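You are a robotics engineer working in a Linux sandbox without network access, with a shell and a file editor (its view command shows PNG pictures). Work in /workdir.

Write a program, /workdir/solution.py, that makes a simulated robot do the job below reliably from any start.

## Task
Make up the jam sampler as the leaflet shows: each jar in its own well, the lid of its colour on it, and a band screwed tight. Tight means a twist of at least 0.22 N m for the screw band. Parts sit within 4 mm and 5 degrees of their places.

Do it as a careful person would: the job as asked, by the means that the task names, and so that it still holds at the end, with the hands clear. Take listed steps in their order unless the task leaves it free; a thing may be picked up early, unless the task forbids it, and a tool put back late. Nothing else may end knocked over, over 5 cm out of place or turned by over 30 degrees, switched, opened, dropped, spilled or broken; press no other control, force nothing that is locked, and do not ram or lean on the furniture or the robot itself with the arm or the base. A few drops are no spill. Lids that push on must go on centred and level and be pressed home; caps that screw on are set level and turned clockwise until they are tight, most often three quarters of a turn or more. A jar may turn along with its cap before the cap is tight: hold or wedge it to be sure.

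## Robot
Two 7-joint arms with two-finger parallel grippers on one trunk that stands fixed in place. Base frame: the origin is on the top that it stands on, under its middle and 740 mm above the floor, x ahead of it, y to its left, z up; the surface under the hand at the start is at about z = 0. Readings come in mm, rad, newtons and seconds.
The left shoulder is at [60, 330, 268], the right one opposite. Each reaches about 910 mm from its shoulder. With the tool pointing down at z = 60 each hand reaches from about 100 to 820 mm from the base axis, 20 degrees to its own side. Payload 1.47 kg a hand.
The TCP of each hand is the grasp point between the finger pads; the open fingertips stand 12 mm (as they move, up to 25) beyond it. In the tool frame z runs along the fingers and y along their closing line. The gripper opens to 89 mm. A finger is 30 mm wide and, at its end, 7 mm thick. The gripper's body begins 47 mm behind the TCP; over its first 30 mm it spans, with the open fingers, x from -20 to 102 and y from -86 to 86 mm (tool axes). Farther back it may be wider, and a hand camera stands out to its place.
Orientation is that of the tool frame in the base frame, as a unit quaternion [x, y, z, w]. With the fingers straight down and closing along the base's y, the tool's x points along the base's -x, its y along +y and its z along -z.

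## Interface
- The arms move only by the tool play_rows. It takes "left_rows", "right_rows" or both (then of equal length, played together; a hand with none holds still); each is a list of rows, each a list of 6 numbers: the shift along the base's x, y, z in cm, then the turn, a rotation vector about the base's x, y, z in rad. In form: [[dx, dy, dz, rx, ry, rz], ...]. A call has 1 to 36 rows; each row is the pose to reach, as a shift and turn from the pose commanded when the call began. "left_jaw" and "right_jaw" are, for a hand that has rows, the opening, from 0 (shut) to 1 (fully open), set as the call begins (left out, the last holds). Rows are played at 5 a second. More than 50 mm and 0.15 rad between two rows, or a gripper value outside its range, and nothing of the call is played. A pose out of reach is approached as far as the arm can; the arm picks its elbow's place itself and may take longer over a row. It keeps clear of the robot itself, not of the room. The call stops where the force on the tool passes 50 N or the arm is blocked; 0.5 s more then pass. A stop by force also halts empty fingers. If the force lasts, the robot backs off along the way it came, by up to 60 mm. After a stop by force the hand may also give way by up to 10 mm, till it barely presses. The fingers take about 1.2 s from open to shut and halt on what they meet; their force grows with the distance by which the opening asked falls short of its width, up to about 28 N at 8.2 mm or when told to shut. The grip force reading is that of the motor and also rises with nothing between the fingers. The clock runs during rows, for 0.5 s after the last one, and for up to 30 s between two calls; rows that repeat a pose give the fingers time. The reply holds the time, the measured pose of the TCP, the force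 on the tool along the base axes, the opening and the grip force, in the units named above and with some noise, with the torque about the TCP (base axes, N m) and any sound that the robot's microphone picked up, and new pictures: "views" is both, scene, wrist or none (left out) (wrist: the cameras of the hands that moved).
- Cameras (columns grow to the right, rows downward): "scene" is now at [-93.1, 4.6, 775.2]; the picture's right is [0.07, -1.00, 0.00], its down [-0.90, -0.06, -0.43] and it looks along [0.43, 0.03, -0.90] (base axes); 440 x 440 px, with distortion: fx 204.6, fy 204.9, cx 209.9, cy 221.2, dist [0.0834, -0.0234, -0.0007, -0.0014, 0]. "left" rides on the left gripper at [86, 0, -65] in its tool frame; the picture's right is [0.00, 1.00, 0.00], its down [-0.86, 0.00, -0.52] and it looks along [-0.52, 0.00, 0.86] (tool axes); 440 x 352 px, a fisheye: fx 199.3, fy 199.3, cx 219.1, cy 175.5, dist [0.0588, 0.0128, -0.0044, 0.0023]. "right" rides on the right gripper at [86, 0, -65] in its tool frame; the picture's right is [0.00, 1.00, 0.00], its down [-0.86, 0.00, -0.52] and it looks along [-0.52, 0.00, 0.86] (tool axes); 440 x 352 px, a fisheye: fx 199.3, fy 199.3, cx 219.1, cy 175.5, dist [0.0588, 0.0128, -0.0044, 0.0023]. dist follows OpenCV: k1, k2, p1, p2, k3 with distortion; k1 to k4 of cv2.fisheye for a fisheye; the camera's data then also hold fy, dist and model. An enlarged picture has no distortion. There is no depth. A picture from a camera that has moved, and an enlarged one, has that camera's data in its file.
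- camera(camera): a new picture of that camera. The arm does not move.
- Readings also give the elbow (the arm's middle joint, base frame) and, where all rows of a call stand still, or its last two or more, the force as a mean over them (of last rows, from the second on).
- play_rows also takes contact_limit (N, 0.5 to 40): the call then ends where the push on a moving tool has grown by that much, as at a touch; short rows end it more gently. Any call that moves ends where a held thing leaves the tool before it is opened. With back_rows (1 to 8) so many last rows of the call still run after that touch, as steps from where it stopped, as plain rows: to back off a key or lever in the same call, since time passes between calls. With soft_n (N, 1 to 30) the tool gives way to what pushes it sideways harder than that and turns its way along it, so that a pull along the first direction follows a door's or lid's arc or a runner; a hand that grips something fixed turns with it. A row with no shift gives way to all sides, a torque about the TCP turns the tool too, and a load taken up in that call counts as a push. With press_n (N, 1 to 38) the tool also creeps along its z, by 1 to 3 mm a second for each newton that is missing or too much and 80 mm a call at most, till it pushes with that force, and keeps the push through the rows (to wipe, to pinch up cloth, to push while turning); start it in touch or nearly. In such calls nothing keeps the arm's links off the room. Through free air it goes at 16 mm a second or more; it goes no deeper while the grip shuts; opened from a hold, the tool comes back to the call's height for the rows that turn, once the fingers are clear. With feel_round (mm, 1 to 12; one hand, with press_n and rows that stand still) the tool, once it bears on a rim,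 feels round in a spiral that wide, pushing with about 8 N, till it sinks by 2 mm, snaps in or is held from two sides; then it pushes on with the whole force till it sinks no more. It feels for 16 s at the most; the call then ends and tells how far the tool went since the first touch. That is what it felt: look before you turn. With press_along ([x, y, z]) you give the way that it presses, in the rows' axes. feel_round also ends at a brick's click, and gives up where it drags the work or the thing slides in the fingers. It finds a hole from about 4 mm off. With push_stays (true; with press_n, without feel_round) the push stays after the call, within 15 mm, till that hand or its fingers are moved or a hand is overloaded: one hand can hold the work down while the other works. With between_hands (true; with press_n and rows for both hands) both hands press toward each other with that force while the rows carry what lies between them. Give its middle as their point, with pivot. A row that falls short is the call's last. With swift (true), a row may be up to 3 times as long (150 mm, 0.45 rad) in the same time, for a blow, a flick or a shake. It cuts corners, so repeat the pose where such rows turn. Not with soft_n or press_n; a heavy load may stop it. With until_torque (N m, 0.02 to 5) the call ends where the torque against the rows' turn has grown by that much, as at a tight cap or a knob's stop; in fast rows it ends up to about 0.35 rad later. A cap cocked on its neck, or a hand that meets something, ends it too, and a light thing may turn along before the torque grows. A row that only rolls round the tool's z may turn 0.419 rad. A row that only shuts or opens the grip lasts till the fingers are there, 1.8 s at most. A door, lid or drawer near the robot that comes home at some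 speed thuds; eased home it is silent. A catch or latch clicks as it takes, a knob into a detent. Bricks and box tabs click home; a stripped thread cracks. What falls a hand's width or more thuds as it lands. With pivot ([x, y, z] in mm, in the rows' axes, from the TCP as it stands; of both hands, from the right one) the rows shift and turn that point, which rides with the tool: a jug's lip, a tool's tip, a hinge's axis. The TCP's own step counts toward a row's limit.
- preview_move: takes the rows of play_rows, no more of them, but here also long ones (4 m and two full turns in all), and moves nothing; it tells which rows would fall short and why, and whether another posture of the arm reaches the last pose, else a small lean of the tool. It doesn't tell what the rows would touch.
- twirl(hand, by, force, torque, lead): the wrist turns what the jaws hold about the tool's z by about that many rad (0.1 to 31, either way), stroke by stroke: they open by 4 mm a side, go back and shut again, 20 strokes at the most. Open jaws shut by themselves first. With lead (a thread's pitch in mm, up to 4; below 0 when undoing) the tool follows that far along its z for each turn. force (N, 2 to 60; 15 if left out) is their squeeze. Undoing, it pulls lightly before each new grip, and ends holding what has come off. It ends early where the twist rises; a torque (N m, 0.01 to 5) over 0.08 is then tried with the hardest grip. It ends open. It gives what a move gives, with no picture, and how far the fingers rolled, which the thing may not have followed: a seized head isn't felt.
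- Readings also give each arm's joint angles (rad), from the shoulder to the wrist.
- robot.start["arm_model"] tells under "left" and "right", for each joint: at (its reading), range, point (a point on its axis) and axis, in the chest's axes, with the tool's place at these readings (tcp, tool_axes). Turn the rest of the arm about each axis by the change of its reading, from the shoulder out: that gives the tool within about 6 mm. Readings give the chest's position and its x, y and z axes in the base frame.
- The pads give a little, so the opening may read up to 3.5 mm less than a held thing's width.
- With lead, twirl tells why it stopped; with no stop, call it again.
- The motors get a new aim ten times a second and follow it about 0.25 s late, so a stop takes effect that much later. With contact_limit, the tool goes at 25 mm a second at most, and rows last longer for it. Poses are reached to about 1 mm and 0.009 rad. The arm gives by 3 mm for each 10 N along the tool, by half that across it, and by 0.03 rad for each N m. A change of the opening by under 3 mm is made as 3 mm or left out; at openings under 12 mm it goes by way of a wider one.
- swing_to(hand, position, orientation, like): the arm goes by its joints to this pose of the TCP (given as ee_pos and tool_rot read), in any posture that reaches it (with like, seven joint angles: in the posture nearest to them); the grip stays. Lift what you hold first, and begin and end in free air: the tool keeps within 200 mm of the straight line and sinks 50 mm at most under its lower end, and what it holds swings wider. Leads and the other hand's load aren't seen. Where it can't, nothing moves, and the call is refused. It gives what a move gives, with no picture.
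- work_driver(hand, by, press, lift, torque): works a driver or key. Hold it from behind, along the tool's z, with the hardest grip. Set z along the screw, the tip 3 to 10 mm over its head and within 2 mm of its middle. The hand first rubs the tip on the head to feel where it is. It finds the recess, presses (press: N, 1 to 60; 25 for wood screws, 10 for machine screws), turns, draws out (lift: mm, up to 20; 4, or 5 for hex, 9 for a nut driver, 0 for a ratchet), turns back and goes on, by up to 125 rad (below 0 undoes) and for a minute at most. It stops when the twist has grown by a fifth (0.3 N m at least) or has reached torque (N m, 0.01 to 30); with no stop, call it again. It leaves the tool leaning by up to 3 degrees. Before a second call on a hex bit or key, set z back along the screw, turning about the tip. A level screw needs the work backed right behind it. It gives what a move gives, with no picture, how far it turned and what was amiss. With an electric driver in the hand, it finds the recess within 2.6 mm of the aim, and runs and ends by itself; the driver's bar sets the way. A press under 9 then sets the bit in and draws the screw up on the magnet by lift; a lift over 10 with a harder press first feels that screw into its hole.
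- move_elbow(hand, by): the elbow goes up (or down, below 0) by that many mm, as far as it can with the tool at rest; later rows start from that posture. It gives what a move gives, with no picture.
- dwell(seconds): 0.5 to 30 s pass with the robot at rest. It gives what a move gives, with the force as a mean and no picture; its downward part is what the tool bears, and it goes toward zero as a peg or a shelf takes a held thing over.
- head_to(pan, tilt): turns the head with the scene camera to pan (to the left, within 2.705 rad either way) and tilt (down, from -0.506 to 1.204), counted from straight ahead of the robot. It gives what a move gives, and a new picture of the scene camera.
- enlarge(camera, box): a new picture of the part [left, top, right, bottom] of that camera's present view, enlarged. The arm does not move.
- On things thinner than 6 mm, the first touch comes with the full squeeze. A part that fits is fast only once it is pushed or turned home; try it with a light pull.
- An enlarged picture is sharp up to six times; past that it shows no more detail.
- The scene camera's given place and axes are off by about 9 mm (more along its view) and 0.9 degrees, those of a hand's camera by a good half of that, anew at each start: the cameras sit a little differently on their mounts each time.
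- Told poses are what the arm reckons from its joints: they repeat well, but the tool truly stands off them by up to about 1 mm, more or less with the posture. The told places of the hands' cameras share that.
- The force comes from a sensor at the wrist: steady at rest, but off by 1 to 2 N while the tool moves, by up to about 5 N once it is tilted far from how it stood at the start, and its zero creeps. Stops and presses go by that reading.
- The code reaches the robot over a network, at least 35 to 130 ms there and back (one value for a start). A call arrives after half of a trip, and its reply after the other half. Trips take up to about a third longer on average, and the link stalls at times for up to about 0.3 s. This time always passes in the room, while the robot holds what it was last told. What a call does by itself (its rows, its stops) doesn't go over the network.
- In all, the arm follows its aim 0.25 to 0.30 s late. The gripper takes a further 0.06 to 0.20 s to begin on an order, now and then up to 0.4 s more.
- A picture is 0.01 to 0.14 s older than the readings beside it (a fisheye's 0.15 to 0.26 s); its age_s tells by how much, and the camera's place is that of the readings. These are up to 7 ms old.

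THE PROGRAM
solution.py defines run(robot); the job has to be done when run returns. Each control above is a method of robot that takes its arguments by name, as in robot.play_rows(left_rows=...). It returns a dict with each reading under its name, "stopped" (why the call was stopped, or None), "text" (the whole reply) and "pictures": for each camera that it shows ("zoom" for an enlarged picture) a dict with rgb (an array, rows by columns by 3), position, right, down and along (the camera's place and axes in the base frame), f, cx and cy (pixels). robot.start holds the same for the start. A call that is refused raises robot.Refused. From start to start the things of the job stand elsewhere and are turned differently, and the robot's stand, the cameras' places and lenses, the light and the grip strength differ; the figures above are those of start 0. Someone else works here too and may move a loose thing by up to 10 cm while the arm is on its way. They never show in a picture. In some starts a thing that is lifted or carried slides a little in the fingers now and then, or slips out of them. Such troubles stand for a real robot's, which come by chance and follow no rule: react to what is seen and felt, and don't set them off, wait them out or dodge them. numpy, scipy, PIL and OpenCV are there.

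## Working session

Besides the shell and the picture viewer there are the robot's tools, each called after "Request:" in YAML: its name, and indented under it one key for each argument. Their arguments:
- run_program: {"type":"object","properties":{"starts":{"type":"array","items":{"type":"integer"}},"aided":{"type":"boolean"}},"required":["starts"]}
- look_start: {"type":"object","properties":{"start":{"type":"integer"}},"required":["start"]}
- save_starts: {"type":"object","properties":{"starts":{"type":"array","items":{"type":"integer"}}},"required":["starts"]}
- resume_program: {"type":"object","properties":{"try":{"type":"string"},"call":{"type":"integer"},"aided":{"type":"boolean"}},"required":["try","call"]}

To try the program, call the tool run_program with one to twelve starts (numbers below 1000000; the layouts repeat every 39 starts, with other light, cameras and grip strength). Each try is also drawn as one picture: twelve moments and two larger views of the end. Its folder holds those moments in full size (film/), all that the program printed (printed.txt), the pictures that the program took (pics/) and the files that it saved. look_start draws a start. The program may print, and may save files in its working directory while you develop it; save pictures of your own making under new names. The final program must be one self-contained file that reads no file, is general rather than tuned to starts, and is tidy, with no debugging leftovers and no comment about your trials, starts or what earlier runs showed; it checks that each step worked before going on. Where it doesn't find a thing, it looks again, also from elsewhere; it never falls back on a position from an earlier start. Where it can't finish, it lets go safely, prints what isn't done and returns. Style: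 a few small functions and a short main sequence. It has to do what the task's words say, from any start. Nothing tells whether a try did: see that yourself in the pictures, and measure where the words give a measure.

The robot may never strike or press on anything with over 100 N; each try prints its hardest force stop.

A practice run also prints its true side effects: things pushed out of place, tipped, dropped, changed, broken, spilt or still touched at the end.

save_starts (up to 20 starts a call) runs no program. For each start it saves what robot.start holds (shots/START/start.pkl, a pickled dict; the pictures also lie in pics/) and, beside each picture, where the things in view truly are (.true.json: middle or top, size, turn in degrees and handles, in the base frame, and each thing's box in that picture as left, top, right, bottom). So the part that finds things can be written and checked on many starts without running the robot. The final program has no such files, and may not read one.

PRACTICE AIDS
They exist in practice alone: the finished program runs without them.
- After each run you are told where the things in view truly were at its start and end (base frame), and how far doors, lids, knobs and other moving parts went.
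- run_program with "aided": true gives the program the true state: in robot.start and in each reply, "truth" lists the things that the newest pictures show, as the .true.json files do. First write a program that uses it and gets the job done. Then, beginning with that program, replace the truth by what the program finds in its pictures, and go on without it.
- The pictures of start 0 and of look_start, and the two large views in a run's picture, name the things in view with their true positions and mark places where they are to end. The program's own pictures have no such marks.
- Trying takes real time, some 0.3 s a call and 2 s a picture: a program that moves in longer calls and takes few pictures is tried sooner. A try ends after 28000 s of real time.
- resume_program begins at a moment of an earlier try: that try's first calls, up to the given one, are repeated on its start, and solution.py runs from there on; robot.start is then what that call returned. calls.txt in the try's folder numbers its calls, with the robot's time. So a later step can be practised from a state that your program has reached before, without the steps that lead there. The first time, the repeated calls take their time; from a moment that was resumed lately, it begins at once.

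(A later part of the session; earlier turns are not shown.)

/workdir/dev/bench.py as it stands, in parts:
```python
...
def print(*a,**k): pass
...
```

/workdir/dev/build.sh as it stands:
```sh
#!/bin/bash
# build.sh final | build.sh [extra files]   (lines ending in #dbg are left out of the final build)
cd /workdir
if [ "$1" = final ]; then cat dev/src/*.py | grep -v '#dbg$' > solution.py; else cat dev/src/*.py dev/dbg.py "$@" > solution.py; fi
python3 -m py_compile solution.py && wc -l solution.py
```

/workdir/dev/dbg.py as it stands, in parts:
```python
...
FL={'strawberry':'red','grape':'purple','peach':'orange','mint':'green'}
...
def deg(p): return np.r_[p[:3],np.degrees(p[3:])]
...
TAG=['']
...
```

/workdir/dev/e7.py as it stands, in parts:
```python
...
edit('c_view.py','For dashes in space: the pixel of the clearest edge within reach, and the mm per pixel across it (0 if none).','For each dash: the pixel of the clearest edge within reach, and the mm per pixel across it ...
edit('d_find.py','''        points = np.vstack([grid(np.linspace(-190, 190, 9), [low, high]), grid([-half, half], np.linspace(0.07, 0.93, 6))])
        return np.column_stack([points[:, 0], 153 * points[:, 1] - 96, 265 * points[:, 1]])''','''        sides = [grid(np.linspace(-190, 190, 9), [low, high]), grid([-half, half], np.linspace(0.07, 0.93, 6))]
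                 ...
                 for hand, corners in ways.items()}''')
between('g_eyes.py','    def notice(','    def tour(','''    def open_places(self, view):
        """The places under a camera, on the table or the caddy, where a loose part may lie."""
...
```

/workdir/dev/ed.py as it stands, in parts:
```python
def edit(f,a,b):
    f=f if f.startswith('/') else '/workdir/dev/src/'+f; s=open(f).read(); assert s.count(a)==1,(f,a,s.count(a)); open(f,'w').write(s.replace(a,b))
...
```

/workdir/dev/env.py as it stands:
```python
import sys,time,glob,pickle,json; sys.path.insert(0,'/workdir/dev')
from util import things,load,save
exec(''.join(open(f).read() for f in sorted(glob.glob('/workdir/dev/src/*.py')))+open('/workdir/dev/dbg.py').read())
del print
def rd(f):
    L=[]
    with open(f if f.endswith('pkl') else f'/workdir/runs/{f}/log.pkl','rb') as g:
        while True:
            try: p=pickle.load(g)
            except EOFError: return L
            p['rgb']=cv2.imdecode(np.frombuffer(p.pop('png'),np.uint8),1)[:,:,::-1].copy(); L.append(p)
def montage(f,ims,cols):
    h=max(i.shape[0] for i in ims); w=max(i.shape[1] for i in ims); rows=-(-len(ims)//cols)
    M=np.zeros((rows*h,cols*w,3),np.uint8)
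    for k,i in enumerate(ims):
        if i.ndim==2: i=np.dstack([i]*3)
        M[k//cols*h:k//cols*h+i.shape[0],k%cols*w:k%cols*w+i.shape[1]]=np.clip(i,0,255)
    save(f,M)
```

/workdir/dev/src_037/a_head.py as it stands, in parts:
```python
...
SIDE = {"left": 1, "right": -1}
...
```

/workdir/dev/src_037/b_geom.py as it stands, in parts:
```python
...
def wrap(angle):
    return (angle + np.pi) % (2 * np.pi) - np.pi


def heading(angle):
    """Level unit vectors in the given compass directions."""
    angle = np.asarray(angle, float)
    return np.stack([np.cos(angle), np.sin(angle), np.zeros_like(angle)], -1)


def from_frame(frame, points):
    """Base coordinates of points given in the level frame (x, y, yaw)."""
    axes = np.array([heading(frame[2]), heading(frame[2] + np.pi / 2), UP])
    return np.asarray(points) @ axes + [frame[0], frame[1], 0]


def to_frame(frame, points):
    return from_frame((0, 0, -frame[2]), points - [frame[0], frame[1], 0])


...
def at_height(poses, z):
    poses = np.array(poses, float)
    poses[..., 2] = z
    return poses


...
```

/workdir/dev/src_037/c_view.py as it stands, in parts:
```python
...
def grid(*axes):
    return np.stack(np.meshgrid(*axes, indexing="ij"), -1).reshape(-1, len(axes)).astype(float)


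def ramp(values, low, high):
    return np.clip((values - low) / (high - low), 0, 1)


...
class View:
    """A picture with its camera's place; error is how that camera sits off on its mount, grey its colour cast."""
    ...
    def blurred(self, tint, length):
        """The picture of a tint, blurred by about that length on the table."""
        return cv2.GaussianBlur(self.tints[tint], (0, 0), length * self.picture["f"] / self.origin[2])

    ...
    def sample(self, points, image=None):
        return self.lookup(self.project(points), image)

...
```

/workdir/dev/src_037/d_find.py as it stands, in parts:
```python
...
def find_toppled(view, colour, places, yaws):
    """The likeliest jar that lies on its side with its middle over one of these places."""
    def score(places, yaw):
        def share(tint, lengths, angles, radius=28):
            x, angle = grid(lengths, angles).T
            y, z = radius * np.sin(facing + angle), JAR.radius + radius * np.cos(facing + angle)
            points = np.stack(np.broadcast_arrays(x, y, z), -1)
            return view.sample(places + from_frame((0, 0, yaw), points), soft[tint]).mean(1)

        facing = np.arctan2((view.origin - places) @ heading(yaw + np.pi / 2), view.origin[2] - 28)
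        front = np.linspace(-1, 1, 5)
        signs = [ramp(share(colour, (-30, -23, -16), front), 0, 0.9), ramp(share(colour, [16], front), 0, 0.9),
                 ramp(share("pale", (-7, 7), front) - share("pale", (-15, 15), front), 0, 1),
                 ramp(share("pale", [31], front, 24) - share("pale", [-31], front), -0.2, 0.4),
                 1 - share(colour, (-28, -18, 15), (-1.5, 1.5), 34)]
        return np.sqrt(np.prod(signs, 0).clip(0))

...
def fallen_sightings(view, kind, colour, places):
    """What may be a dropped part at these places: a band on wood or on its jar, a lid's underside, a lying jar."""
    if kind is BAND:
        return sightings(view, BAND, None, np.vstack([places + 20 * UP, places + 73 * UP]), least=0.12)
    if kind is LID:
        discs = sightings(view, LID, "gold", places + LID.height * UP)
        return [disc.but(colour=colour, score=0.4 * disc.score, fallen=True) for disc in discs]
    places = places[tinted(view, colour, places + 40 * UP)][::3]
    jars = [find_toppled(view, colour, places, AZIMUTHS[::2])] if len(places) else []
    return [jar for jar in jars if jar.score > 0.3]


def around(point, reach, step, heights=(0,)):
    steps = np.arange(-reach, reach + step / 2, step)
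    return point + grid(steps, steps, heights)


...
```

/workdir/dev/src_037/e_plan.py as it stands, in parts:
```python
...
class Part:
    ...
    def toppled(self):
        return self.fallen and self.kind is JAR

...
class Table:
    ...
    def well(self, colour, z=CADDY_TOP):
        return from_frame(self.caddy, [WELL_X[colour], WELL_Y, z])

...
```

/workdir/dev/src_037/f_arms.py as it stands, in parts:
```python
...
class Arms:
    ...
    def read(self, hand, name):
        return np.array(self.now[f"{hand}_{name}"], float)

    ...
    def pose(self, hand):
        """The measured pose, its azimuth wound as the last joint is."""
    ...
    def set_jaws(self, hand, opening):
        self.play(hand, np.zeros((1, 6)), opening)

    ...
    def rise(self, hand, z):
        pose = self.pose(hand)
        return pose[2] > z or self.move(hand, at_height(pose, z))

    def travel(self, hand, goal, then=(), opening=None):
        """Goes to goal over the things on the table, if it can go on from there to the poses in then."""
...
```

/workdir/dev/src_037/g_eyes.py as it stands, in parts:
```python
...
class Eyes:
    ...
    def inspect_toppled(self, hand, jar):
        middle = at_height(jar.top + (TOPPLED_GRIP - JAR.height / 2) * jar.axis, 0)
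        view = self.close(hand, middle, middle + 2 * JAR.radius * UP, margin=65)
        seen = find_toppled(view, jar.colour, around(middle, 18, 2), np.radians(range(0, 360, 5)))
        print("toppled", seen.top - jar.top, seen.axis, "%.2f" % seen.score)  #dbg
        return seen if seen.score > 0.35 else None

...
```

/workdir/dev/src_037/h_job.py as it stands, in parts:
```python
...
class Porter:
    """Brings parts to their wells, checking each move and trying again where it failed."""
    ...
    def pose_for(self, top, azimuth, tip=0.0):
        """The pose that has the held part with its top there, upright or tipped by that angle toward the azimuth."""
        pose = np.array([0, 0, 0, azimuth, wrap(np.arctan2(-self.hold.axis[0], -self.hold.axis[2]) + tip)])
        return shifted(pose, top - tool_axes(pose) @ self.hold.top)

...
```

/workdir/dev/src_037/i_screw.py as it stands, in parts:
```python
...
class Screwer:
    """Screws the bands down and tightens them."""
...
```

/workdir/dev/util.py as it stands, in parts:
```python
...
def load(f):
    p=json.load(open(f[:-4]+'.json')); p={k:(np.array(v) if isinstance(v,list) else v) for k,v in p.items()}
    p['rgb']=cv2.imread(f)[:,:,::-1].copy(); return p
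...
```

View /workdir/view/a.png

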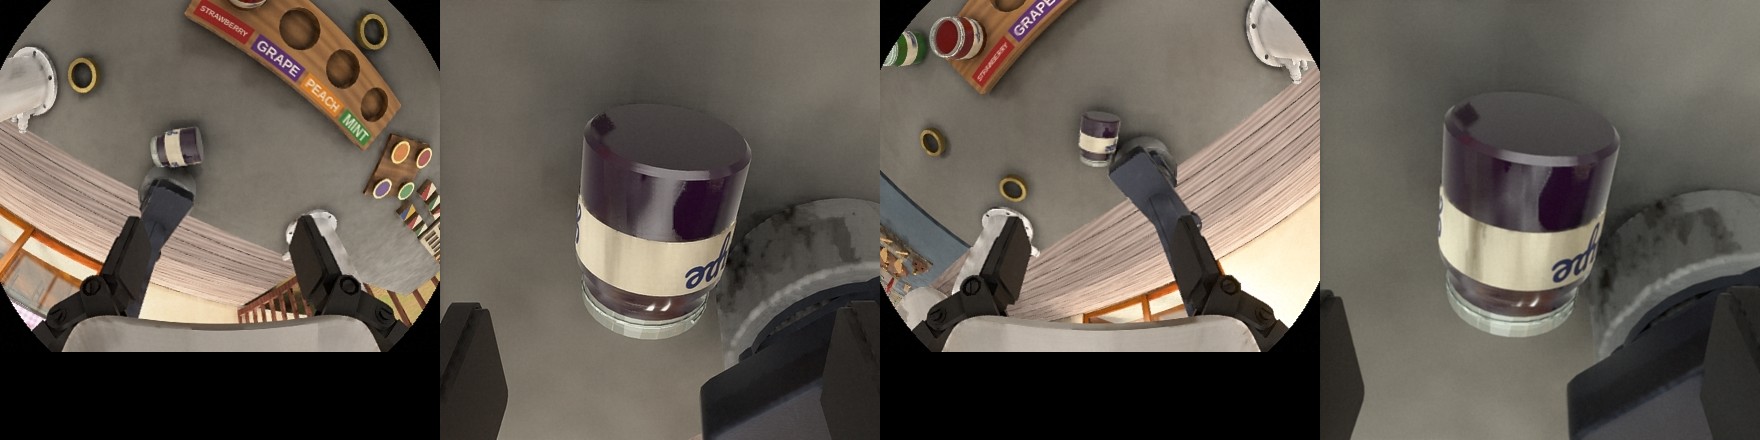

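```bash
cd /workdir; grep -l find_toppled dev/*.py; grep -H '^toppled' runs/*/log.txt | cut -c6-100 | head -40; cat dev/x_drop.py
```

```text
dev/e1.py
dev/e2.py
dev/e3.py
dev/t13.py
032_start44/log.txt:toppled [-23.5 -20.5   0. ] [0. 1. 0.] 0.20
032_start44/log.txt:toppled [-23.5 -18.5   0. ] [0. 1. 0.] 0.19
032_start44/log.txt:toppled [1.6 0.4 0. ] [-0.3  1.   0. ] 0.79
032_start44/log.txt:toppled [1.5 1.2 0. ] [0.4 0.9 0. ] 0.75
032_start46/log.txt:toppled [-0.5 -0.8  0. ] [0.4 0.9 0. ] 0.43
032_start47/log.txt:toppled [0.4 0.2 0. ] [-0.1 -1.   0. ] 0.64
032_start47/log.txt:toppled [10.  0.  0.] [-0.1 -1.   0. ] 0.45
032_start47/log.txt:toppled [ 0.3 -1.9  0. ] [-0. -1.  0.] 0.68
032_start73/log.txt:toppled [-4.  0.  0.] [-0.5  0.9  0. ] 0.59
032_start73/log.txt:toppled [-0.4 -1.6  0. ] [-0.3  1.   0. ] 0.46
032_start73/log.txt:toppled [-4.4 -1.5  0. ] [-0.3  0.9  0. ] 0.82
037_start41/log.txt:toppled [-20.1   5.3   0. ] [0.8 0.6 0. ] 0.27
037_start41/log.txt:toppled [-18.1   5.3   0. ] [0.8 0.6 0. ] 0.23

# practice only: lets go of some parts in mid-carry to try the recovery
DROPS={('jar','red'):1,('jar','orange'):1,('lid','red'):1,('lid','purple'):1,('lid','green'):1,('band','red'):1,('band','purple'):1,('band','orange'):1}
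_carry=Job.carry
def _dropping(self,colour,attempt):
    key=(self.hold.part.kind.name,colour); hand=self.hold.hand; arms=self.arms
    if DROPS.get(key):
        DROPS[key]-=1
        rng=np.random.default_rng(int(abs(self.table.caddy[0])*100)+len(colour)+sum(DROPS.values()))
        spot=self.table.free_spot(hand); spot[3]=bearing(hand,spot)+rng.uniform(-2,2)
        jar=key[0]=='jar'
        ok=False
        for lean in ([-60,-50] if jar else [[115,105,95,70],[115,105,95,70],[0]][rng.integers(3)]):
            P=np.array([[*spot[:2],60 if jar else 150,a,np.radians(lean)+self.pose_for(spot[:3],0)[4]] for a in AZIMUTHS])
            P[:,3]=bearing(hand,P)+wrap(P[:,3]-bearing(hand,P))
            P=P[self.table.room(hand,P,80)>12]
            for p in rng.permutation(P)[:3]:
                if not ok and arms.travel(hand,p): ok,spot=True,p
        print('DROP',key,ok,deg(spot))
        if ok:
            arms.set_jaws(hand,80); arms.set_jaws(hand,0); arms.park(hand); arms.travel(hand,at_height(spot*[1,1,1,1,0],AIMING)); return False
    return _carry(self,colour,attempt)
Job.carry=_dropping
Job.screw_on=Job.tighten=lambda self,colour:None
```

```bash
cd /workdir; cat dev/t13.py; cat > dev/t26.py <<'E'
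exec(open('/workdir/dev/env.py').read())
import re
# gathers the close pictures of lying jars
out=[]
for r in ('032_start44','032_start46','032_start47','032_start73','037_start41'):
    lines=open(f'/workdir/runs/{r}/log.txt').read().split('\n'); L=rd(r)
    for i,l in enumerate(lines):
        if l.startswith('toppled'):
            n=int(re.findall(r'#(\d+)',lines[i-1])[0]); p=[p for p in L if p['n']>n][0]; col=p['tag'].split()[1]
            T=[x for x in (p['truth'] or []) if x['name'].endswith('jam jar') and FL[x['name'].split()[0]]==col]
            print(r,p['n'],col,l[8:],p['readings'][p['cam']+'_ee_pos'],[(x['centre'],x['tilt']) for x in T]); out.append((r,col,p))
pickle.dump(out,open('/workdir/dev/toppled.pkl','wb'))
montage('/workdir/view/a.png',[cv2.resize(p['rgb'],(260,260),interpolation=cv2.INTER_AREA) for r,c,p in out],5)
E
python3 dev/t26.py
```

```text
exec(open('/workdir/dev/env.py').read())
import builtins
def V(p): return View(p,*p['cal']) if p.get('cal') else View(p)
NAME={v:k for k,v in FL.items()}
for r in ('031_start48','031_start50'):
    L=rd(r); axes={}
    for p in L:
        if p['tag'].startswith('fallen jar'): axes[p['tag'].split()[2]]=np.array(p['tag'].split()[6:9],float)
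    for col in axes:
        s=''; w=''
        for p in L:
            if not(p['tag'].startswith('fallen jar '+col) or p['tag']=='survey'): continue
            x=[x for x in p['truth'] if x['name'].startswith(NAME[col])]
            if not x: continue
            c=np.array(x[0]['centre']); v=V(p); t0=time.time()
            if 'dist' in p:
                places=around(at_height(v.origin,0),1.4*v.origin[2],6)
                places=places[v.sample(places+40*UP,cv2.dilate(v.tints[col],np.ones((21,21))))>0.3]
                if not len(places) or np.abs(c-v.origin)[:2].max()>1.4*v.origin[2]: continue
                f=find_toppled(v,col,places,AZIMUTHS[::2])
                pl=around(at_height(c,70),70,3); up=likeness(v,JAR,col,pl).max()
            else: f=find_toppled(v,col,around(at_height(c,0)+[5,-4,0],18,2),np.radians(range(0,360,5))); up=None
            m=f.top+19*f.axis-c; d=to_frame((0,0,np.arctan2(axes[col][1],axes[col][0])),m)
            ang=np.degrees(wrap(np.arctan2(f.axis[1],f.axis[0])-np.arctan2(axes[col][1],axes[col][0])))
            t=' [%.2f %.0f %.0f %.0f°%s]'%(f.score,d[0],d[1],ang,'' if up is None else ' u%.2f'%up)
            if up is None: s+=t
            else: w+=t
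        print(r[-2:],col,s,'\n      ',w)
032_start44 88 red [-23.5 -20.5   0. ] [0. 1. 0.] 0.20 [230.5, -256.1, 121.9] [([219.0, -237.0, 27.0], 90)]
032_start44 94 red [-23.5 -18.5   0. ] [0. 1. 0.] 0.19 [230.3, -257.5, 121.8] [([219.0, -237.0, 27.0], 90)]
032_start44 100 red [1.6 0.4 0. ] [-0.3  1.   0. ] 0.79 [225.3, -255.7, 121.8] [([219.0, -237.0, 27.0], 90)]
032_start44 238 orange [1.5 1.2 0. ] [0.4 0.9 0. ] 0.75 [426.0, -127.9, 122.7] [([435.0, -110.0, 28.0], 90)]
032_start46 88 red [-0.5 -0.8  0. ] [0.4 0.9 0. ] 0.43 [271.3, -163.8, 122.1] [([279.0, -150.0, 28.0], 90)]
032_start47 163 orange [0.4 0.2 0. ] [-0.1 -1.   0. ] 0.64 [376.0, 126.8, 122.0] [([376.0, 108.0, 28.0], 90)]
032_start47 173 orange [10.  0.  0.] [-0.1 -1.   0. ] 0.45 [376.6, 127.2, 121.6] [([385.0, 108.0, 28.0], 90)]
032_start47 177 orange [ 0.3 -1.9  0. ] [-0. -1.  0.] 0.68 [386.4, 126.9, 122.4] [([385.0, 108.0, 28.0], 90)]
032_start73 89 red [-4.  0.  0.] [-0.5  0.9  0. ] 0.59 [359.5, -160.5, 122.4] [([347.0, -147.0, 28.0], 90)]
032_start73 178 orange [-0.4 -1.6  0. ] [-0.3  1.   0. ] 0.46 [347.8, 261.6, 121.6] [([343.0, 277.0, 28.0], 90)]
032_start73 186 orange [-4.4 -1.5  0. ] [-0.3  0.9  0. ] 0.82 [347.2, 259.5, 122.2] [([338.0, 275.0, 28.0], 90)]
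037_start41 96 purple [-20.1   5.3   0. ] [0.8 0.6 0. ] 0.27 [103.7, 10.7, 121.9] []
037_start41 276 purple [-18.1   5.3   0. ] [0.8 0.6 0. ] 0.23 [102.2, 10.3, 122.1] []
```

View /workdir/view/a.png

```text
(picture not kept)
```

```bash
cd /workdir; cat > dev/t27.py <<'E'
exec(open('/workdir/dev/env.py').read())
np.set_printoptions(precision=2)
C=pickle.load(open('/workdir/dev/toppled.pkl','rb')); NAME={v:k for k,v in FL.items()}
for r in ('031_start48','031_start50'):
    C+=[(r,p['tag'].split()[2],p) for p in rd(r) if p['tag'].startswith('fallen jar') and 'dist' not in p]
for r,col,p in C:
    x=[x for x in p['truth'] or [] if x['name'].startswith(NAME[col])]
    c=at_height(x[0]['centre'] if x else [93,23,0],0); v=View(p,*p['cal'])
    if x and x[0]['tilt']!=90: continue
    soft={t:v.blurred(t,1.5) for t in (col,'pale')}
    def feats(yaw):
        facing=np.arctan2((v.origin-c)@heading(yaw+np.pi/2),v.origin[2]-28); front=np.linspace(-1,1,5)
        def share(tint,lengths,angles,radius=28):
            x,a=grid(lengths,angles).T
            return v.sample(c+from_frame((0,0,yaw),np.stack([x,radius*np.sin(facing+a),28+radius*np.cos(facing+a)],-1)),soft[tint]).mean()
        return np.array([share(col,(-30,-23,-16),front),share(col,[16],front),share('pale',(-7,7),front)-share('pale',(-15,15),front),share('pale',[31],front,24)-share('pale',[-31],front),share(col,(-28,-18,15),(-1.5,1.5),34)])
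    Y=np.radians(range(0,360,3)); F=np.array([feats(y) for y in Y]); k=(F[:,0]+F[:,2]+F[:,3]).argmax()
    f=find_toppled(v,col,around(c+[5,-4,0],18,2),np.radians(range(0,360,5)))
    print(r[-2:],col[:3],F[k],'| %.2f'%f.score,to_frame((0,0,Y[k]),f.top+19*f.axis-c)[:2].round(),np.degrees(wrap(np.arctan2(f.axis[1],f.axis[0])-Y[k])).round())
E
python3 dev/t27.py
```

```text
44 red [0.66 0.05 0.15 0.77 0.49] | 0.22 [-4. 24.] -49.0
44 red [0.66 0.06 0.15 0.79 0.49] | 0.21 [-4. 24.] -49.0
44 red [0.81 0.51 1.06 0.9  0.  ] | 0.81 [-1. -3.] -9.0
44 ora [0.86 0.59 0.92 0.64 0.  ] | 0.75 [ 0. -1.] -3.0
46 red [0.67 0.38 0.42 0.79 0.05] | 0.45 [1. 2.] 17.0
47 ora [0.87 0.44 0.78 0.8  0.  ] | 0.64 [ 0. -1.] -2.0
47 ora [0.76 0.43 0.52 0.75 0.  ] | 0.46 [ 0. -1.] 1.0
47 ora [0.91 0.49 0.85 0.81 0.  ] | 0.69 [-0.  1.] 0.0
73 red [0.68 0.44 0.76 0.47 0.  ] | 0.61 [ 2. -0.] 0.0
73 ora [0.74 0.36 0.51 0.53 0.  ] | 0.47 [2. 1.] 3.0
73 ora [0.85 0.67 0.8  0.83 0.  ] | 0.82 [ 2. -1.] -5.0
41 pur [0.56 0.1  0.7  0.8  0.  ] | 0.27 [-3. -7.] -94.0
41 pur [0.62 0.03 0.6  0.72 0.  ] | 0.22 [-1. -8.] -94.0
48 red [0.71 0.6  1.02 0.95 0.  ] | 0.76 [0. 1.] 3.0
48 red [0.61 0.58 0.97 0.76 0.  ] | 0.76 [0. 3.] 1.0
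48 red [0.6  0.91 1.16 0.72 0.  ] | 0.85 [0. 1.] -4.0
48 red [0.69 0.85 0.99 0.71 0.  ] | 0.89 [-0. -1.] -5.0
48 pur [0.69 0.38 0.86 0.87 0.  ] | 0.64 [-0.  4.] 5.0
48 pur [0.67 0.55 0.9  0.87 0.  ] | 0.66 [1. 1.] -1.0
48 pur [0.67 0.34 0.7  0.72 0.  ] | 0.51 [3. 1.] -3.0
48 pur [0.63 0.63 0.8  0.61 0.  ] | 0.69 [ 1. -2.] 0.0
48 ora [0.77 0.63 0.96 0.83 0.  ] | 0.82 [-2. -2.] 2.0
48 ora [0.71 0.63 0.75 0.97 0.  ] | 0.75 [-0.  2.] 10.0
48 ora [0.69 0.68 0.81 0.68 0.  ] | 0.69 [-1.  0.] 1.0
48 ora [0.87 0.64 0.83 0.92 0.  ] | 0.76 [-1.  0.] 2.0
48 gre [0.83 0.86 1.   0.55 0.  ] | 0.97 [0. 2.] 0.0
48 gre [0.8  0.79 0.9  0.47 0.  ] | 0.84 [ 1. -1.] -6.0
48 gre [0.81 0.84 0.71 0.46 0.  ] | 0.84 [0. 2.] 3.0
48 gre [0.86 0.74 0.93 0.61 0.  ] | 0.83 [ 1. -1.] 2.0
50 red [0.8  0.62 1.01 0.75 0.  ] | 0.84 [-2. -3.] -8.0
50 red [0.64 0.41 0.87 0.92 0.  ] | 0.76 [-2. -3.] -8.0
50 red [0.66 0.45 0.95 0.65 0.  ] | 0.64 [-2. -1.] -5.0
50 red [0.82 0.37 0.83 0.67 0.  ] | 0.63 [-0.  3.] 5.0
50 pur [0.69 0.41 0.99 0.8  0.  ] | 0.59 [-1. -1.] -1.0
50 pur [0.7  0.37 0.95 0.91 0.  ] | 0.58 [-2.  1.] 1.0
50 pur [0.75 0.64 1.15 0.81 0.  ] | 0.80 [-1. -1.] -1.0
50 pur [0.43 0.55 0.91 0.6  0.  ] | 0.55 [1. 1.] -6.0
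50 ora [0.78 0.59 0.83 0.94 0.  ] | 0.73 [-1.  2.] 6.0
50 ora [0.69 0.64 0.73 0.73 0.  ] | 0.62 [-1. -0.] 1.0
50 ora [0.69 0.59 0.7  0.84 0.  ] | 0.65 [-0. -2.] 0.0
50 ora [0.77 0.59 0.83 0.97 0.  ] | 0.73 [-1. -4.] -4.0
50 gre [0.85 0.69 0.6  0.8  0.  ] | 0.71 [-3. -0.] 0.0
50 gre [0.93 0.65 0.78 0.88 0.  ] | 0.77 [-1. -0.] 0.0
50 gre [0.93 0.59 0.8  0.87 0.  ] | 0.83 [-1.  2.] 5.0
50 gre [0.92 0.49 0.82 0.8  0.  ] | 0.76 [-3.  2.] 5.0
```

```bash
cd /workdir/dev; python3 - <<'E'
from ed import *
edit('d_find.py','ramp(share(colour, [16], front), 0, 0.9),','ramp(share(colour, [15], front), -1, 0.9),')
E
cd ..; python3 dev/t27.py | sed 's/\[[^]]*\] |//' | paste - - - | cut -c1-150
```

```text
44 red  0.42 [-14. -10.] -79.0	44 red  0.43 [-14. -10.] -79.0	44 red  0.89 [-0. -1.] -4.0
44 ora  0.84 [ 0. -1.] -3.0	46 red  0.60 [1. 2.] 17.0	47 ora  0.76 [ 0. -1.] -2.0
47 ora  0.57 [ 0. -1.] 1.0	47 ora  0.83 [2. 1.] 0.0	73 red  0.74 [ 2. -0.] 0.0
73 ora  0.61 [ 2. -1.] -2.0	73 ora  0.87 [ 2. -1.] -5.0	41 pur  0.57 [-0. -6.] -9.0
41 pur  0.58 [ 3. -6.] -4.0	48 red  0.84 [0. 1.] -2.0	48 red  0.81 [0. 3.] 1.0
48 red  0.87 [2. 1.] -4.0	48 red  0.89 [-0. -1.] -5.0	48 pur  0.74 [-0.  4.] 5.0
48 pur  0.76 [1. 1.] -1.0	48 pur  0.63 [ 2. -0.] -3.0	48 pur  0.74 [ 1. -2.] 0.0
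48 ora  0.88 [ 0. -2.] 2.0	48 ora  0.79 [-1.  0.] 10.0	48 ora  0.74 [-1.  0.] 1.0
48 ora  0.84 [-1.  0.] 2.0	48 gre  0.97 [0. 2.] 0.0	48 gre  0.88 [ 1. -1.] -1.0
48 gre  0.84 [0. 2.] 3.0	48 gre  0.89 [ 1. -1.] 2.0	50 red  0.90 [-0. -1.] -3.0
50 red  0.80 [-2. -1.] -8.0	50 red  0.74 [ 0. -1.] 0.0	50 red  0.77 [-0.  3.] 5.0
50 pur  0.74 [-1. -1.] -1.0	50 pur  0.73 [-1. -1.] -4.0	50 pur  0.87 [ 2. -1.] -1.0
50 pur  0.63 [1. 1.] -6.0	50 ora  0.80 [-1. -2.] -4.0	50 ora  0.67 [1. 0.] 1.0
50 ora  0.72 [-0. -2.] 0.0	50 ora  0.80 [-1. -4.] -4.0	50 gre  0.74 [-1. -2.] 0.0
50 gre  0.84 [-1. -0.] 0.0	50 gre  0.86 [-1.  2.] 5.0	50 gre  0.84 [-1.  2.] 5.0
```

```bash
cd /workdir/dev; python3 - <<'E'
from ed import *
edit('d_find.py','if jar.score > 0.3]','if jar.score > 0.4]')
edit('g_eyes.py','seen.score > 0.35 else','seen.score > 0.5 else')
E
cd ..; for f in runs/0*/log.txt; do awk -v f=${f:5:14} '/^=====/{t=$2" "$3} /held thing left/{print f,t,$5,$6,$7,$8}' $f; done | cut -c1-90; ls runs/0*/log.txt | wc -l
```

```text
023_start24/lo lid purple [ 223.9 -278.7 175.5]
024_start0/log jar red [209.5 82.3 177. ]
030_start47/lo band red [460.2 202.6 175.1] 38/0.1
030_start47/lo band green [ 409.8 -257.4 184.7]
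030_start74/lo jar orange [407. 525.2 174.5] 30/-0.1
031_start50/lo  [370.3 -12.4 229.8] 90/-90.0
031_start52/lo  [366.8 -11. 233.5] 91/-90.4
031_start52/lo  [170. 50.7 193.9] -0/-0.8
032_start44/lo lid purple [ 334.5 -133.3 73.8]
032_start46/lo jar orange [276.6 563.1 176.3] 19/14.9
032_start47/lo jar orange [382.5 125.5 193.3] 86/-15.0
032_start50/lo lid green [211. 137.5 31.6] -70/14.1
032_start73/lo lid green [268.3 127.8 23.8] -70/0.2
032_start73/lo lid green [319.7 187.6 27.6] 30/-0.0
034_start48/lo  [419.5 21.4 25.7] -60/-0.1
034_start48/lo  [418.4 23.8 28.9] -50/25.0
034_start48/lo  [417. 27.5 28.7] -100/-0.0
034_start48/lo  [415.7 29.4 31.9] -100/-0.2
034_start48/lo  [439.3 27.2 32.4] -70/25.3
034_start48/lo  [433.6 36.4 24.5] -20/-0.3
034_start48/lo  [430.7 40.7 24.7] -20/-0.4
034_start48/lo  [431.8 40.8 27.2] -20/-0.2
034_start48/lo  [432.4 42.3 24.6] 0/-0.3
034_start48/lo  [434.6 43. 27.8] -50/24.7
034_start50/lo  [402.9 1. 28.5] -50/24.6
034_start50/lo  [395.5 7.6 25.3] -60/0.4
034_start50/lo  [397. 7.1 27.6] -60/0.3
034_start50/lo  [376.3 14.2 27.4] -40/-0.1
034_start50/lo  [381.2 11.4 33.2] -30/24.0
034_start50/lo  [355.7 6.7 28.8] -40/25.2
034_start50/lo  [359. 9.3 28.3] -20/24.9
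034_start50/lo  [357.7 10.4 30.6] -20/24.9
035_start112/l tighten orange [211.7 -45.7 213.8] 40/0.2
036_start17/lo lid orange [ 293.6 -345.3 34.2]
036_start17/lo lid orange [445.4 171.1 28.4] -110/0.1
037_start41/lo jar purple [154.3 -14.9 178.6] 32/-0.3
037_start45/lo lid orange [231. -82.4 192.8] 58/14.7
037_start45/lo band red [ 302.3 -256. 186.5]
98
```

```bash
cd /workdir; cat > dev/x_drop2.py <<'E'

# practice only: lets go of some parts in mid-carry to try the recovery
DROPS={('jar','red'):1,('jar','green'):1,('lid','red'):1,('lid','orange'):1,('band','purple'):1}
def _drop(arms,hand): arms.set_jaws(hand,80); arms.set_jaws(hand,0)
_carry=Porter.carry
def _dropping(self,colour,attempt):
    key=(self.hold.part.kind.name,colour); hand=self.hold.hand; arms=self.arms
    if DROPS.get(key) and not TAG[0].startswith('tighten'):
        DROPS[key]-=1
        rng=np.random.default_rng(int(abs(self.table.caddy[0])*100)+len(colour)+sum(DROPS.values()))
        p=at_height(arms.pose(hand),178); p[:2]+=rng.uniform(0,0.85)*(self.table.well(colour)-p[:3])[:2]
        ok=arms.travel(hand,p); print('DROP',key,ok,deg(p))
        if ok: _drop(arms,hand); return False
    return _carry(self,colour,attempt)
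Porter.carry=_dropping
_wrench=Screwer.wrench_held_jar; ONCE=[1]
def _slip(self):
    if ONCE:
        ONCE.pop(); hand=self.porter.hold.hand; self.arms.rise(hand,213)
        if int(self.table.caddy[0]*10)%2: self.arms.travel(hand,self.porter.pose_for(np.array([330, 200 * SIDE[hand], 232]), 0.3 * SIDE[hand]))
        print('DROP aloft',deg(self.arms.pose(hand))); _drop(self.arms,hand); return False
    return _wrench(self)
Screwer.wrench_held_jar=_slip
E
dev/build.sh dev/x_drop2.py
```

```text
1541 solution.py
```

Request:
run_program:
  starts: [4,10,33,34,35,36]
  aided: true

```text
start 4: the program ran to its end; ended at 750 s after 395 calls; force stops 12, the hardest at 307 N; side effects: none; picture: runs/038_start4/film.png
truly, at the start (base frame, mm): jam caddy middle [325.0, -190.0, 14.0], turned -90.0 degrees; strawberry jam jar middle [163.0, 212.0, 35.0], turned -147.0 degrees; red flat lid middle [246.0, -524.0, 22.0], turned -173.0 degrees; grape jam jar middle [269.0, 154.0, 35.0], turned 45.0 degrees; purple flat lid middle [148.0, -447.0, 22.0], turned -173.0 degrees; peach jam jar middle [134.0, 30.0, 35.0], turned 4.0 degrees; orange flat lid middle [235.0, -436.0, 22.0], turned -173.0 degrees; mint jam jar middle [434.0, 117.0, 35.0], turned 88.0 degrees; green flat lid middle [159.0, -535.0, 22.0], turned -173.0 degrees; screw band middle [460.0, -129.0, 7.0], turned 159.0 degrees; screw band middle [523.0, -473.0, 7.0], turned -107.0 degrees; screw band middle [430.0, 13.0, 7.0], turned 92.0 degrees; screw band middle [188.0, -249.0, 7.0], turned -106.0 degrees; red and cream tile middle [250.0, -732.0, 10.0], turned -89.0 degrees; blue and yellow tile middle [250.0, -652.0, 10.0], turned -92.0 degrees; green and cream tile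 middle [250.0, -812.0, 10.0], turned -92.0 degrees
truly, at the end (base frame, mm): jam caddy middle [324.0, -189.0, 14.0], turned -90.0 degrees; strawberry jam jar middle [338.0, -59.0, 47.0], turned 105.0 degrees; red flat lid middle [279.0, -395.0, 5.0], turned -177.0 degrees; grape jam jar middle [338.0, -146.0, 47.0], turned 42.0 degrees; purple flat lid middle [148.0, -447.0, 22.0], turned -173.0 degrees; peach jam jar middle [338.0, -233.0, 47.0], turned 52.0 degrees; orange flat lid middle [235.0, -436.0, 22.0], turned -173.0 degrees; mint jam jar middle [340.0, -318.0, 47.0], turned -25.0 degrees; green flat lid middle [159.0, -535.0, 22.0], turned -173.0 degrees; screw band middle [460.0, -129.0, 7.0], turned 159.0 degrees; screw band middle [523.0, -473.0, 7.0], turned -107.0 degrees; screw band middle [491.0, 19.0, 7.0], turned 90.0 degrees; screw band middle [188.0, -249.0, 7.0], turned -106.0 degrees; rotor vane middle [317.0, 690.0, 40.0], turned -90.0 degrees; red and cream tile middle [250.0, -732.0, 10.0], turned -89.0 degrees; blue and yellow tile middle [250.0, -652.0, 10.0], turned -92.0 degrees

start 10: the program ran to its end; ended at 1028 s after 561 calls; force stops 0; side effects: none; picture: runs/038_start10/film.png
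truly, at the start (base frame, mm): jam caddy middle [249.0, -149.0, 14.0], turned -174.0 degrees; strawberry jam jar middle [103.0, 5.0, 35.0], turned 39.0 degrees; red flat lid middle [403.0, -498.0, 22.0], turned -153.0 degrees; grape jam jar middle [362.0, 120.0, 35.0], turned 75.0 degrees; purple flat lid middle [284.0, -460.0, 22.0], turned -153.0 degrees; peach jam jar middle [371.0, 249.0, 35.0], turned 7.0 degrees; orange flat lid middle [362.0, -419.0, 22.0], turned -153.0 degrees; mint jam jar middle [342.0, -12.0, 35.0], turned -26.0 degrees; green flat lid middle [324.0, -538.0, 22.0], turned -153.0 degrees; screw band middle [207.0, -303.0, 7.0], turned -158.0 degrees; screw band middle [381.0, -290.0, 7.0], turned -56.0 degrees; screw band middle [208.0, -5.0, 7.0], turned 62.0 degrees; screw band middle [143.0, 120.0, 7.0], turned 96.0 degrees; lid rest middle [343.0, -479.0, 10.0], turned -63.0 degrees; red and cream tile middle [330.0, -652.0, 10.0], turned -85.0 degrees; blue and yellow tile middle [250.0, -652.0, 10.0], turned -92.0 degrees
truly, at the end (base frame, mm): jam caddy middle [249.0, -149.0, 14.0], turned -174.0 degrees; strawberry jam jar middle [379.0, -150.0, 47.0], turned 131.0 degrees; red flat lid middle [403.0, -498.0, 22.0], turned -153.0 degrees; grape jam jar middle [294.0, -159.0, 47.0], turned 61.0 degrees; purple flat lid middle [284.0, -460.0, 22.0], turned -153.0 degrees; peach jam jar middle [209.0, -168.0, 47.0], turned 86.0 degrees; orange flat lid middle [362.0, -419.0, 22.0], turned -153.0 degrees; mint jam jar middle [147.0, -152.0, 63.0], turned -29.0 degrees; green flat lid middle [324.0, -538.0, 22.0], turned -153.0 degrees; screw band middle [207.0, -303.0, 7.0], turned -158.0 degrees; screw band middle [381.0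, -290.0, 7.0], turned -56.0 degrees; screw band middle [192.0, 123.0, 7.0], turned 107.0 degrees; screw band middle [136.0, 130.0, 7.0], turned 105.0 degrees; rotor vane middle [317.0, 690.0, 40.0], turned -90.0 degrees; red and cream tile middle [250.0, -732.0, 10.0], turned -89.0 degrees; blue and yellow tile middle [250.0, -652.0, 10.0], turned -92.0 degrees

start 33: the program ran to its end; ended at 742 s after 383 calls; force stops 10, the hardest at 120 N; side effects: none; picture: runs/038_start33/film.png
truly, at the start (base frame, mm): jam caddy middle [240.0, -99.0, 14.0], turned 171.0 degrees; strawberry jam jar middle [175.0, 38.0, 35.0], turned -108.0 degrees; red flat lid middle [396.0, -347.0, 22.0], turned 177.0 degrees; grape jam jar middle [500.0, 178.0, 35.0], turned -70.0 degrees; purple flat lid middle [313.0, -254.0, 22.0], turned 177.0 degrees; peach jam jar middle [444.0, 270.0, 35.0], turned -86.0 degrees; orange flat lid middle [401.0, -259.0, 22.0], turned 177.0 degrees; mint jam jar middle [403.0, 86.0, 35.0], turned -51.0 degrees; green flat lid middle [308.0, -342.0, 22.0], turned 177.0 degrees; screw band middle [219.0, -254.0, 7.0], turned 157.0 degrees; screw band middle [424.0, -527.0, 7.0], turned 179.0 degrees; screw band middle [36.0, 183.0, 7.0], turned -142.0 degrees; screw band middle [186.0, 328.0, 7.0], turned -157.0 degrees; sampler leaflet middle [588.0, -118.0, 133.0], turned -85.0 degrees; lid rest middle [355.0, -301.0, 10.0], turned -93.0 degrees
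truly, at the end (base frame, mm): jam caddy middle [240.0, -99.0, 14.0], turned 171.0 degrees; strawberry jam jar middle [316.0, -89.0, 63.0], turned -108.0 degrees; red flat lid middle [396.0, -347.0, 22.0], turned 177.0 degrees; grape jam jar middle [500.0, 178.0, 35.0], turned -70.0 degrees; purple flat lid middle [313.0, -254.0, 22.0], turned 177.0 degrees; peach jam jar middle [444.0, 270.0, 35.0], turned -86.0 degrees; orange flat lid middle [401.0, -259.0, 22.0], turned 177.0 degrees; mint jam jar middle [403.0, 86.0, 35.0], turned -51.0 degrees; green flat lid middle [308.0, -342.0, 22.0], turned 177.0 degrees; screw band middle [219.0, -254.0, 7.0], turned 157.0 degrees; screw band middle [424.0, -527.0, 7.0], turned 179.0 degrees; screw band middle [36.0, 183.0, 7.0], turned -142.0 degrees; screw band middle [186.0, 328.0, 7.0], turned -157.0 degrees; rotor vane middle [267.0, 740.0, 40.0], turned -90.0 degrees; red and cream tile middle [200.0, -682.0, 10.0], turned -89.0 degrees; green and cream tile middle [200.0, -762.0, 10.0], turned -92.0 degrees

start 34: the program ran to its end; ended at 777 s after 439 calls; force stops 0; side effects: none; picture: runs/038_start34/film.png
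truly, at the start (base frame, mm): jam caddy middle [252.0, -33.0, 14.0], turned -180.0 degrees; strawberry jam jar middle [407.0, 112.0, 35.0], turned -153.0 degrees; red flat lid middle [424.0, -391.0, 22.0], turned -170.0 degrees; grape jam jar middle [358.0, 292.0, 35.0], turned -153.0 degrees; purple flat lid middle [321.0, -320.0, 22.0], turned -170.0 degrees; peach jam jar middle [572.0, 286.0, 35.0], turned -58.0 degrees; orange flat lid middle [408.0, -305.0, 22.0], turned -170.0 degrees; mint jam jar middle [293.0, 110.0, 35.0], turned 46.0 degrees; green flat lid middle [337.0, -407.0, 22.0], turned -170.0 degrees; screw band middle [104.0, -202.0, 7.0], turned 62.0 degrees; screw band middle [263.0, -163.0, 7.0], turned 6.0 degrees; screw band middle [172.0, 155.0, 7.0], turned -54.0 degrees; screw band middle [236.0, 273.0, 7.0], turned -79.0 degrees; sampler leaflet middle [618.0, -76.0, 133.0], turned -79.0 degrees; lid rest middle [372.0, -356.0, 10.0], turned -80.0 degrees
truly, at the end (base frame, mm): jam caddy middle [252.0, -32.0, 14.0], turned -180.0 degrees; strawberry jam jar middle [383.0, -45.0, 47.0], turned 115.0 degrees; red flat lid middle [384.0, -44.0, 82.0], turned -40.0 degrees; grape jam jar middle [296.0, -45.0, 47.0], turned 177.0 degrees; purple flat lid middle [297.0, -45.0, 82.0], turned -129.0 degrees; peach jam jar middle [210.0, -47.0, 47.0], turned -98.0 degrees; orange flat lid middle [485.0, -184.0, 2.0], turned -16.0 degrees; mint jam jar middle [124.0, -47.0, 47.0], turned 26.0 degrees; green flat lid middle [337.0, -407.0, 22.0], turned -170.0 degrees; screw band middle [104.0, -202.0, 7.0], turned 62.0 degrees; screw band middle [263.0, -163.0, 7.0], turned 6.0 degrees; screw band middle [172.0, 155.0, 7.0], turned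 -54.0 degrees; screw band middle [236.0, 273.0, 7.0], turned -79.0 degrees; green and cream tile middle [250.0, -712.0, 10.0], turned -92.0 degrees; rotor vane middle [317.0, 790.0, 40.0], turned -90.0 degrees; red and cream tile middle [250.0, -632.0, 10.0], turned -89.0 degrees

start 35: the program ran to its end; ended at 349 s after 186 calls; force stops 0; side effects: none; picture: runs/038_start35/film.png
truly, at the start (base frame, mm): jam caddy middle [219.0, 108.0, 14.0], turned 179.0 degrees; strawberry jam jar middle [574.0, 461.0, 35.0], turned 52.0 degrees; red flat lid middle [423.0, -115.0, 22.0], turned 168.0 degrees; grape jam jar middle [226.0, 584.0, 35.0], turned -125.0 degrees; purple flat lid middle [356.0, -10.0, 22.0], turned 168.0 degrees; peach jam jar middle [419.0, 532.0, 35.0], turned -64.0 degrees; orange flat lid middle [442.0, -29.0, 22.0], turned 168.0 degrees; mint jam jar middle [302.0, 269.0, 35.0], turned -120.0 degrees; green flat lid middle [337.0, -96.0, 22.0], turned 168.0 degrees; screw band middle [90.0, -194.0, 7.0], turned -167.0 degrees; screw band middle [116.0, -73.0, 7.0], turned -26.0 degrees; screw band middle [414.0, 332.0, 7.0], turned -67.0 degrees; screw band middle [193.0, 355.0, 7.0], turned 155.0 degrees; sampler leaflet middle [630.0, 116.0, 133.0], turned -83.0 degrees; lid rest middle [389.0, -63.0, 10.0], turned -102.0 degrees
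truly, at the end (base frame, mm): jam caddy middle [219.0, 108.0, 14.0], turned 179.0 degrees; strawberry jam jar middle [462.0, 148.0, 28.0], turned 88.0 degrees; red flat lid middle [423.0, -115.0, 22.0], turned 168.0 degrees; grape jam jar middle [226.0, 584.0, 35.0], turned -125.0 degrees; purple flat lid middle [356.0, -10.0, 22.0], turned 168.0 degrees; peach jam jar middle [419.0, 532.0, 35.0], turned -64.0 degrees; orange flat lid middle [442.0, -29.0, 22.0], turned 168.0 degrees; mint jam jar middle [302.0, 269.0, 35.0], turned -120.0 degrees; green flat lid middle [337.0, -96.0, 22.0], turned 168.0 degrees; screw band middle [90.0, -194.0, 7.0], turned -167.0 degrees; screw band middle [116.0, -73.0, 7.0], turned -26.0 degrees; screw band middle [414.0, 332.0, 7.0], turned -67.0 degrees; screw band middle [193.0, 355.0, 7.0], turned 155.0 degrees; green and cream tile middle [250.0, -512.0, 10.0], turned -92.0 degrees; red and cream tile middle [330.0, -512.0, 10.0], turned 177.0 degrees; red and cream tile middle [250.0, -432.0, 10.0], turned -89.0 degrees

start 36: the program ran to its end; ended at 703 s after 381 calls; force stops 0; side effects: none; picture: runs/038_start36/film.png
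truly, at the start (base frame, mm): jam caddy middle [323.0, -197.0, 14.0], turned -92.0 degrees; strawberry jam jar middle [379.0, 180.0, 35.0], turned 150.0 degrees; red flat lid middle [370.0, -517.0, 22.0], turned -180.0 degrees; grape jam jar middle [101.0, 196.0, 35.0], turned 159.0 degrees; purple flat lid middle [282.0, -429.0, 22.0], turned -180.0 degrees; peach jam jar middle [169.0, 50.0, 35.0], turned 140.0 degrees; orange flat lid middle [370.0, -429.0, 22.0], turned -180.0 degrees; mint jam jar middle [388.0, 60.0, 35.0], turned 85.0 degrees; green flat lid middle [282.0, -517.0, 22.0], turned -180.0 degrees; screw band middle [610.0, -498.0, 7.0], turned 55.0 degrees; screw band middle [126.0, -449.0, 7.0], turned -40.0 degrees; screw band middle [470.0, -119.0, 7.0], turned 70.0 degrees; screw band middle [185.0, -177.0, 7.0], turned 171.0 degrees; sampler leaflet middle [643.0, -98.0, 133.0], turned -94.0 degrees; red and cream tile middle [250.0, -732.0, 10.0], turned -89.0 degrees; blue and yellow tile middle [250.0, -652.0, 10.0], turned -92.0 degrees
truly, at the end (base frame, mm): jam caddy middle [323.0, -197.0, 14.0], turned -92.0 degrees; strawberry jam jar middle [340.0, -69.0, 47.0], turned 161.0 degrees; red flat lid middle [357.0, -481.0, 10.0], turned 170.0 degrees; grape jam jar middle [338.0, -155.0, 47.0], turned 150.0 degrees; purple flat lid middle [288.0, -431.0, 22.0], turned 180.0 degrees; peach jam jar middle [335.0, -241.0, 47.0], turned 151.0 degrees; orange flat lid middle [374.0, -423.0, 22.0], turned 171.0 degrees; mint jam jar middle [334.0, -327.0, 47.0], turned 156.0 degrees; green flat lid middle [288.0, -519.0, 22.0], turned 180.0 degrees; screw band middle [610.0, -498.0, 7.0], turned 55.0 degrees; screw band middle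 [126.0, -449.0, 7.0], turned -40.0 degrees; screw band middle [470.0, -119.0, 7.0], turned 70.0 degrees; screw band middle [185.0, -177.0, 7.0], turned 171.0 degrees; rotor vane middle [317.0, 690.0, 40.0], turned -90.0 degrees; red and cream tile middle [250.0, -732.0, 10.0], turned -89.0 degrees; blue and yellow tile middle [250.0, -652.0, 10.0], turned -92.0 degrees
```

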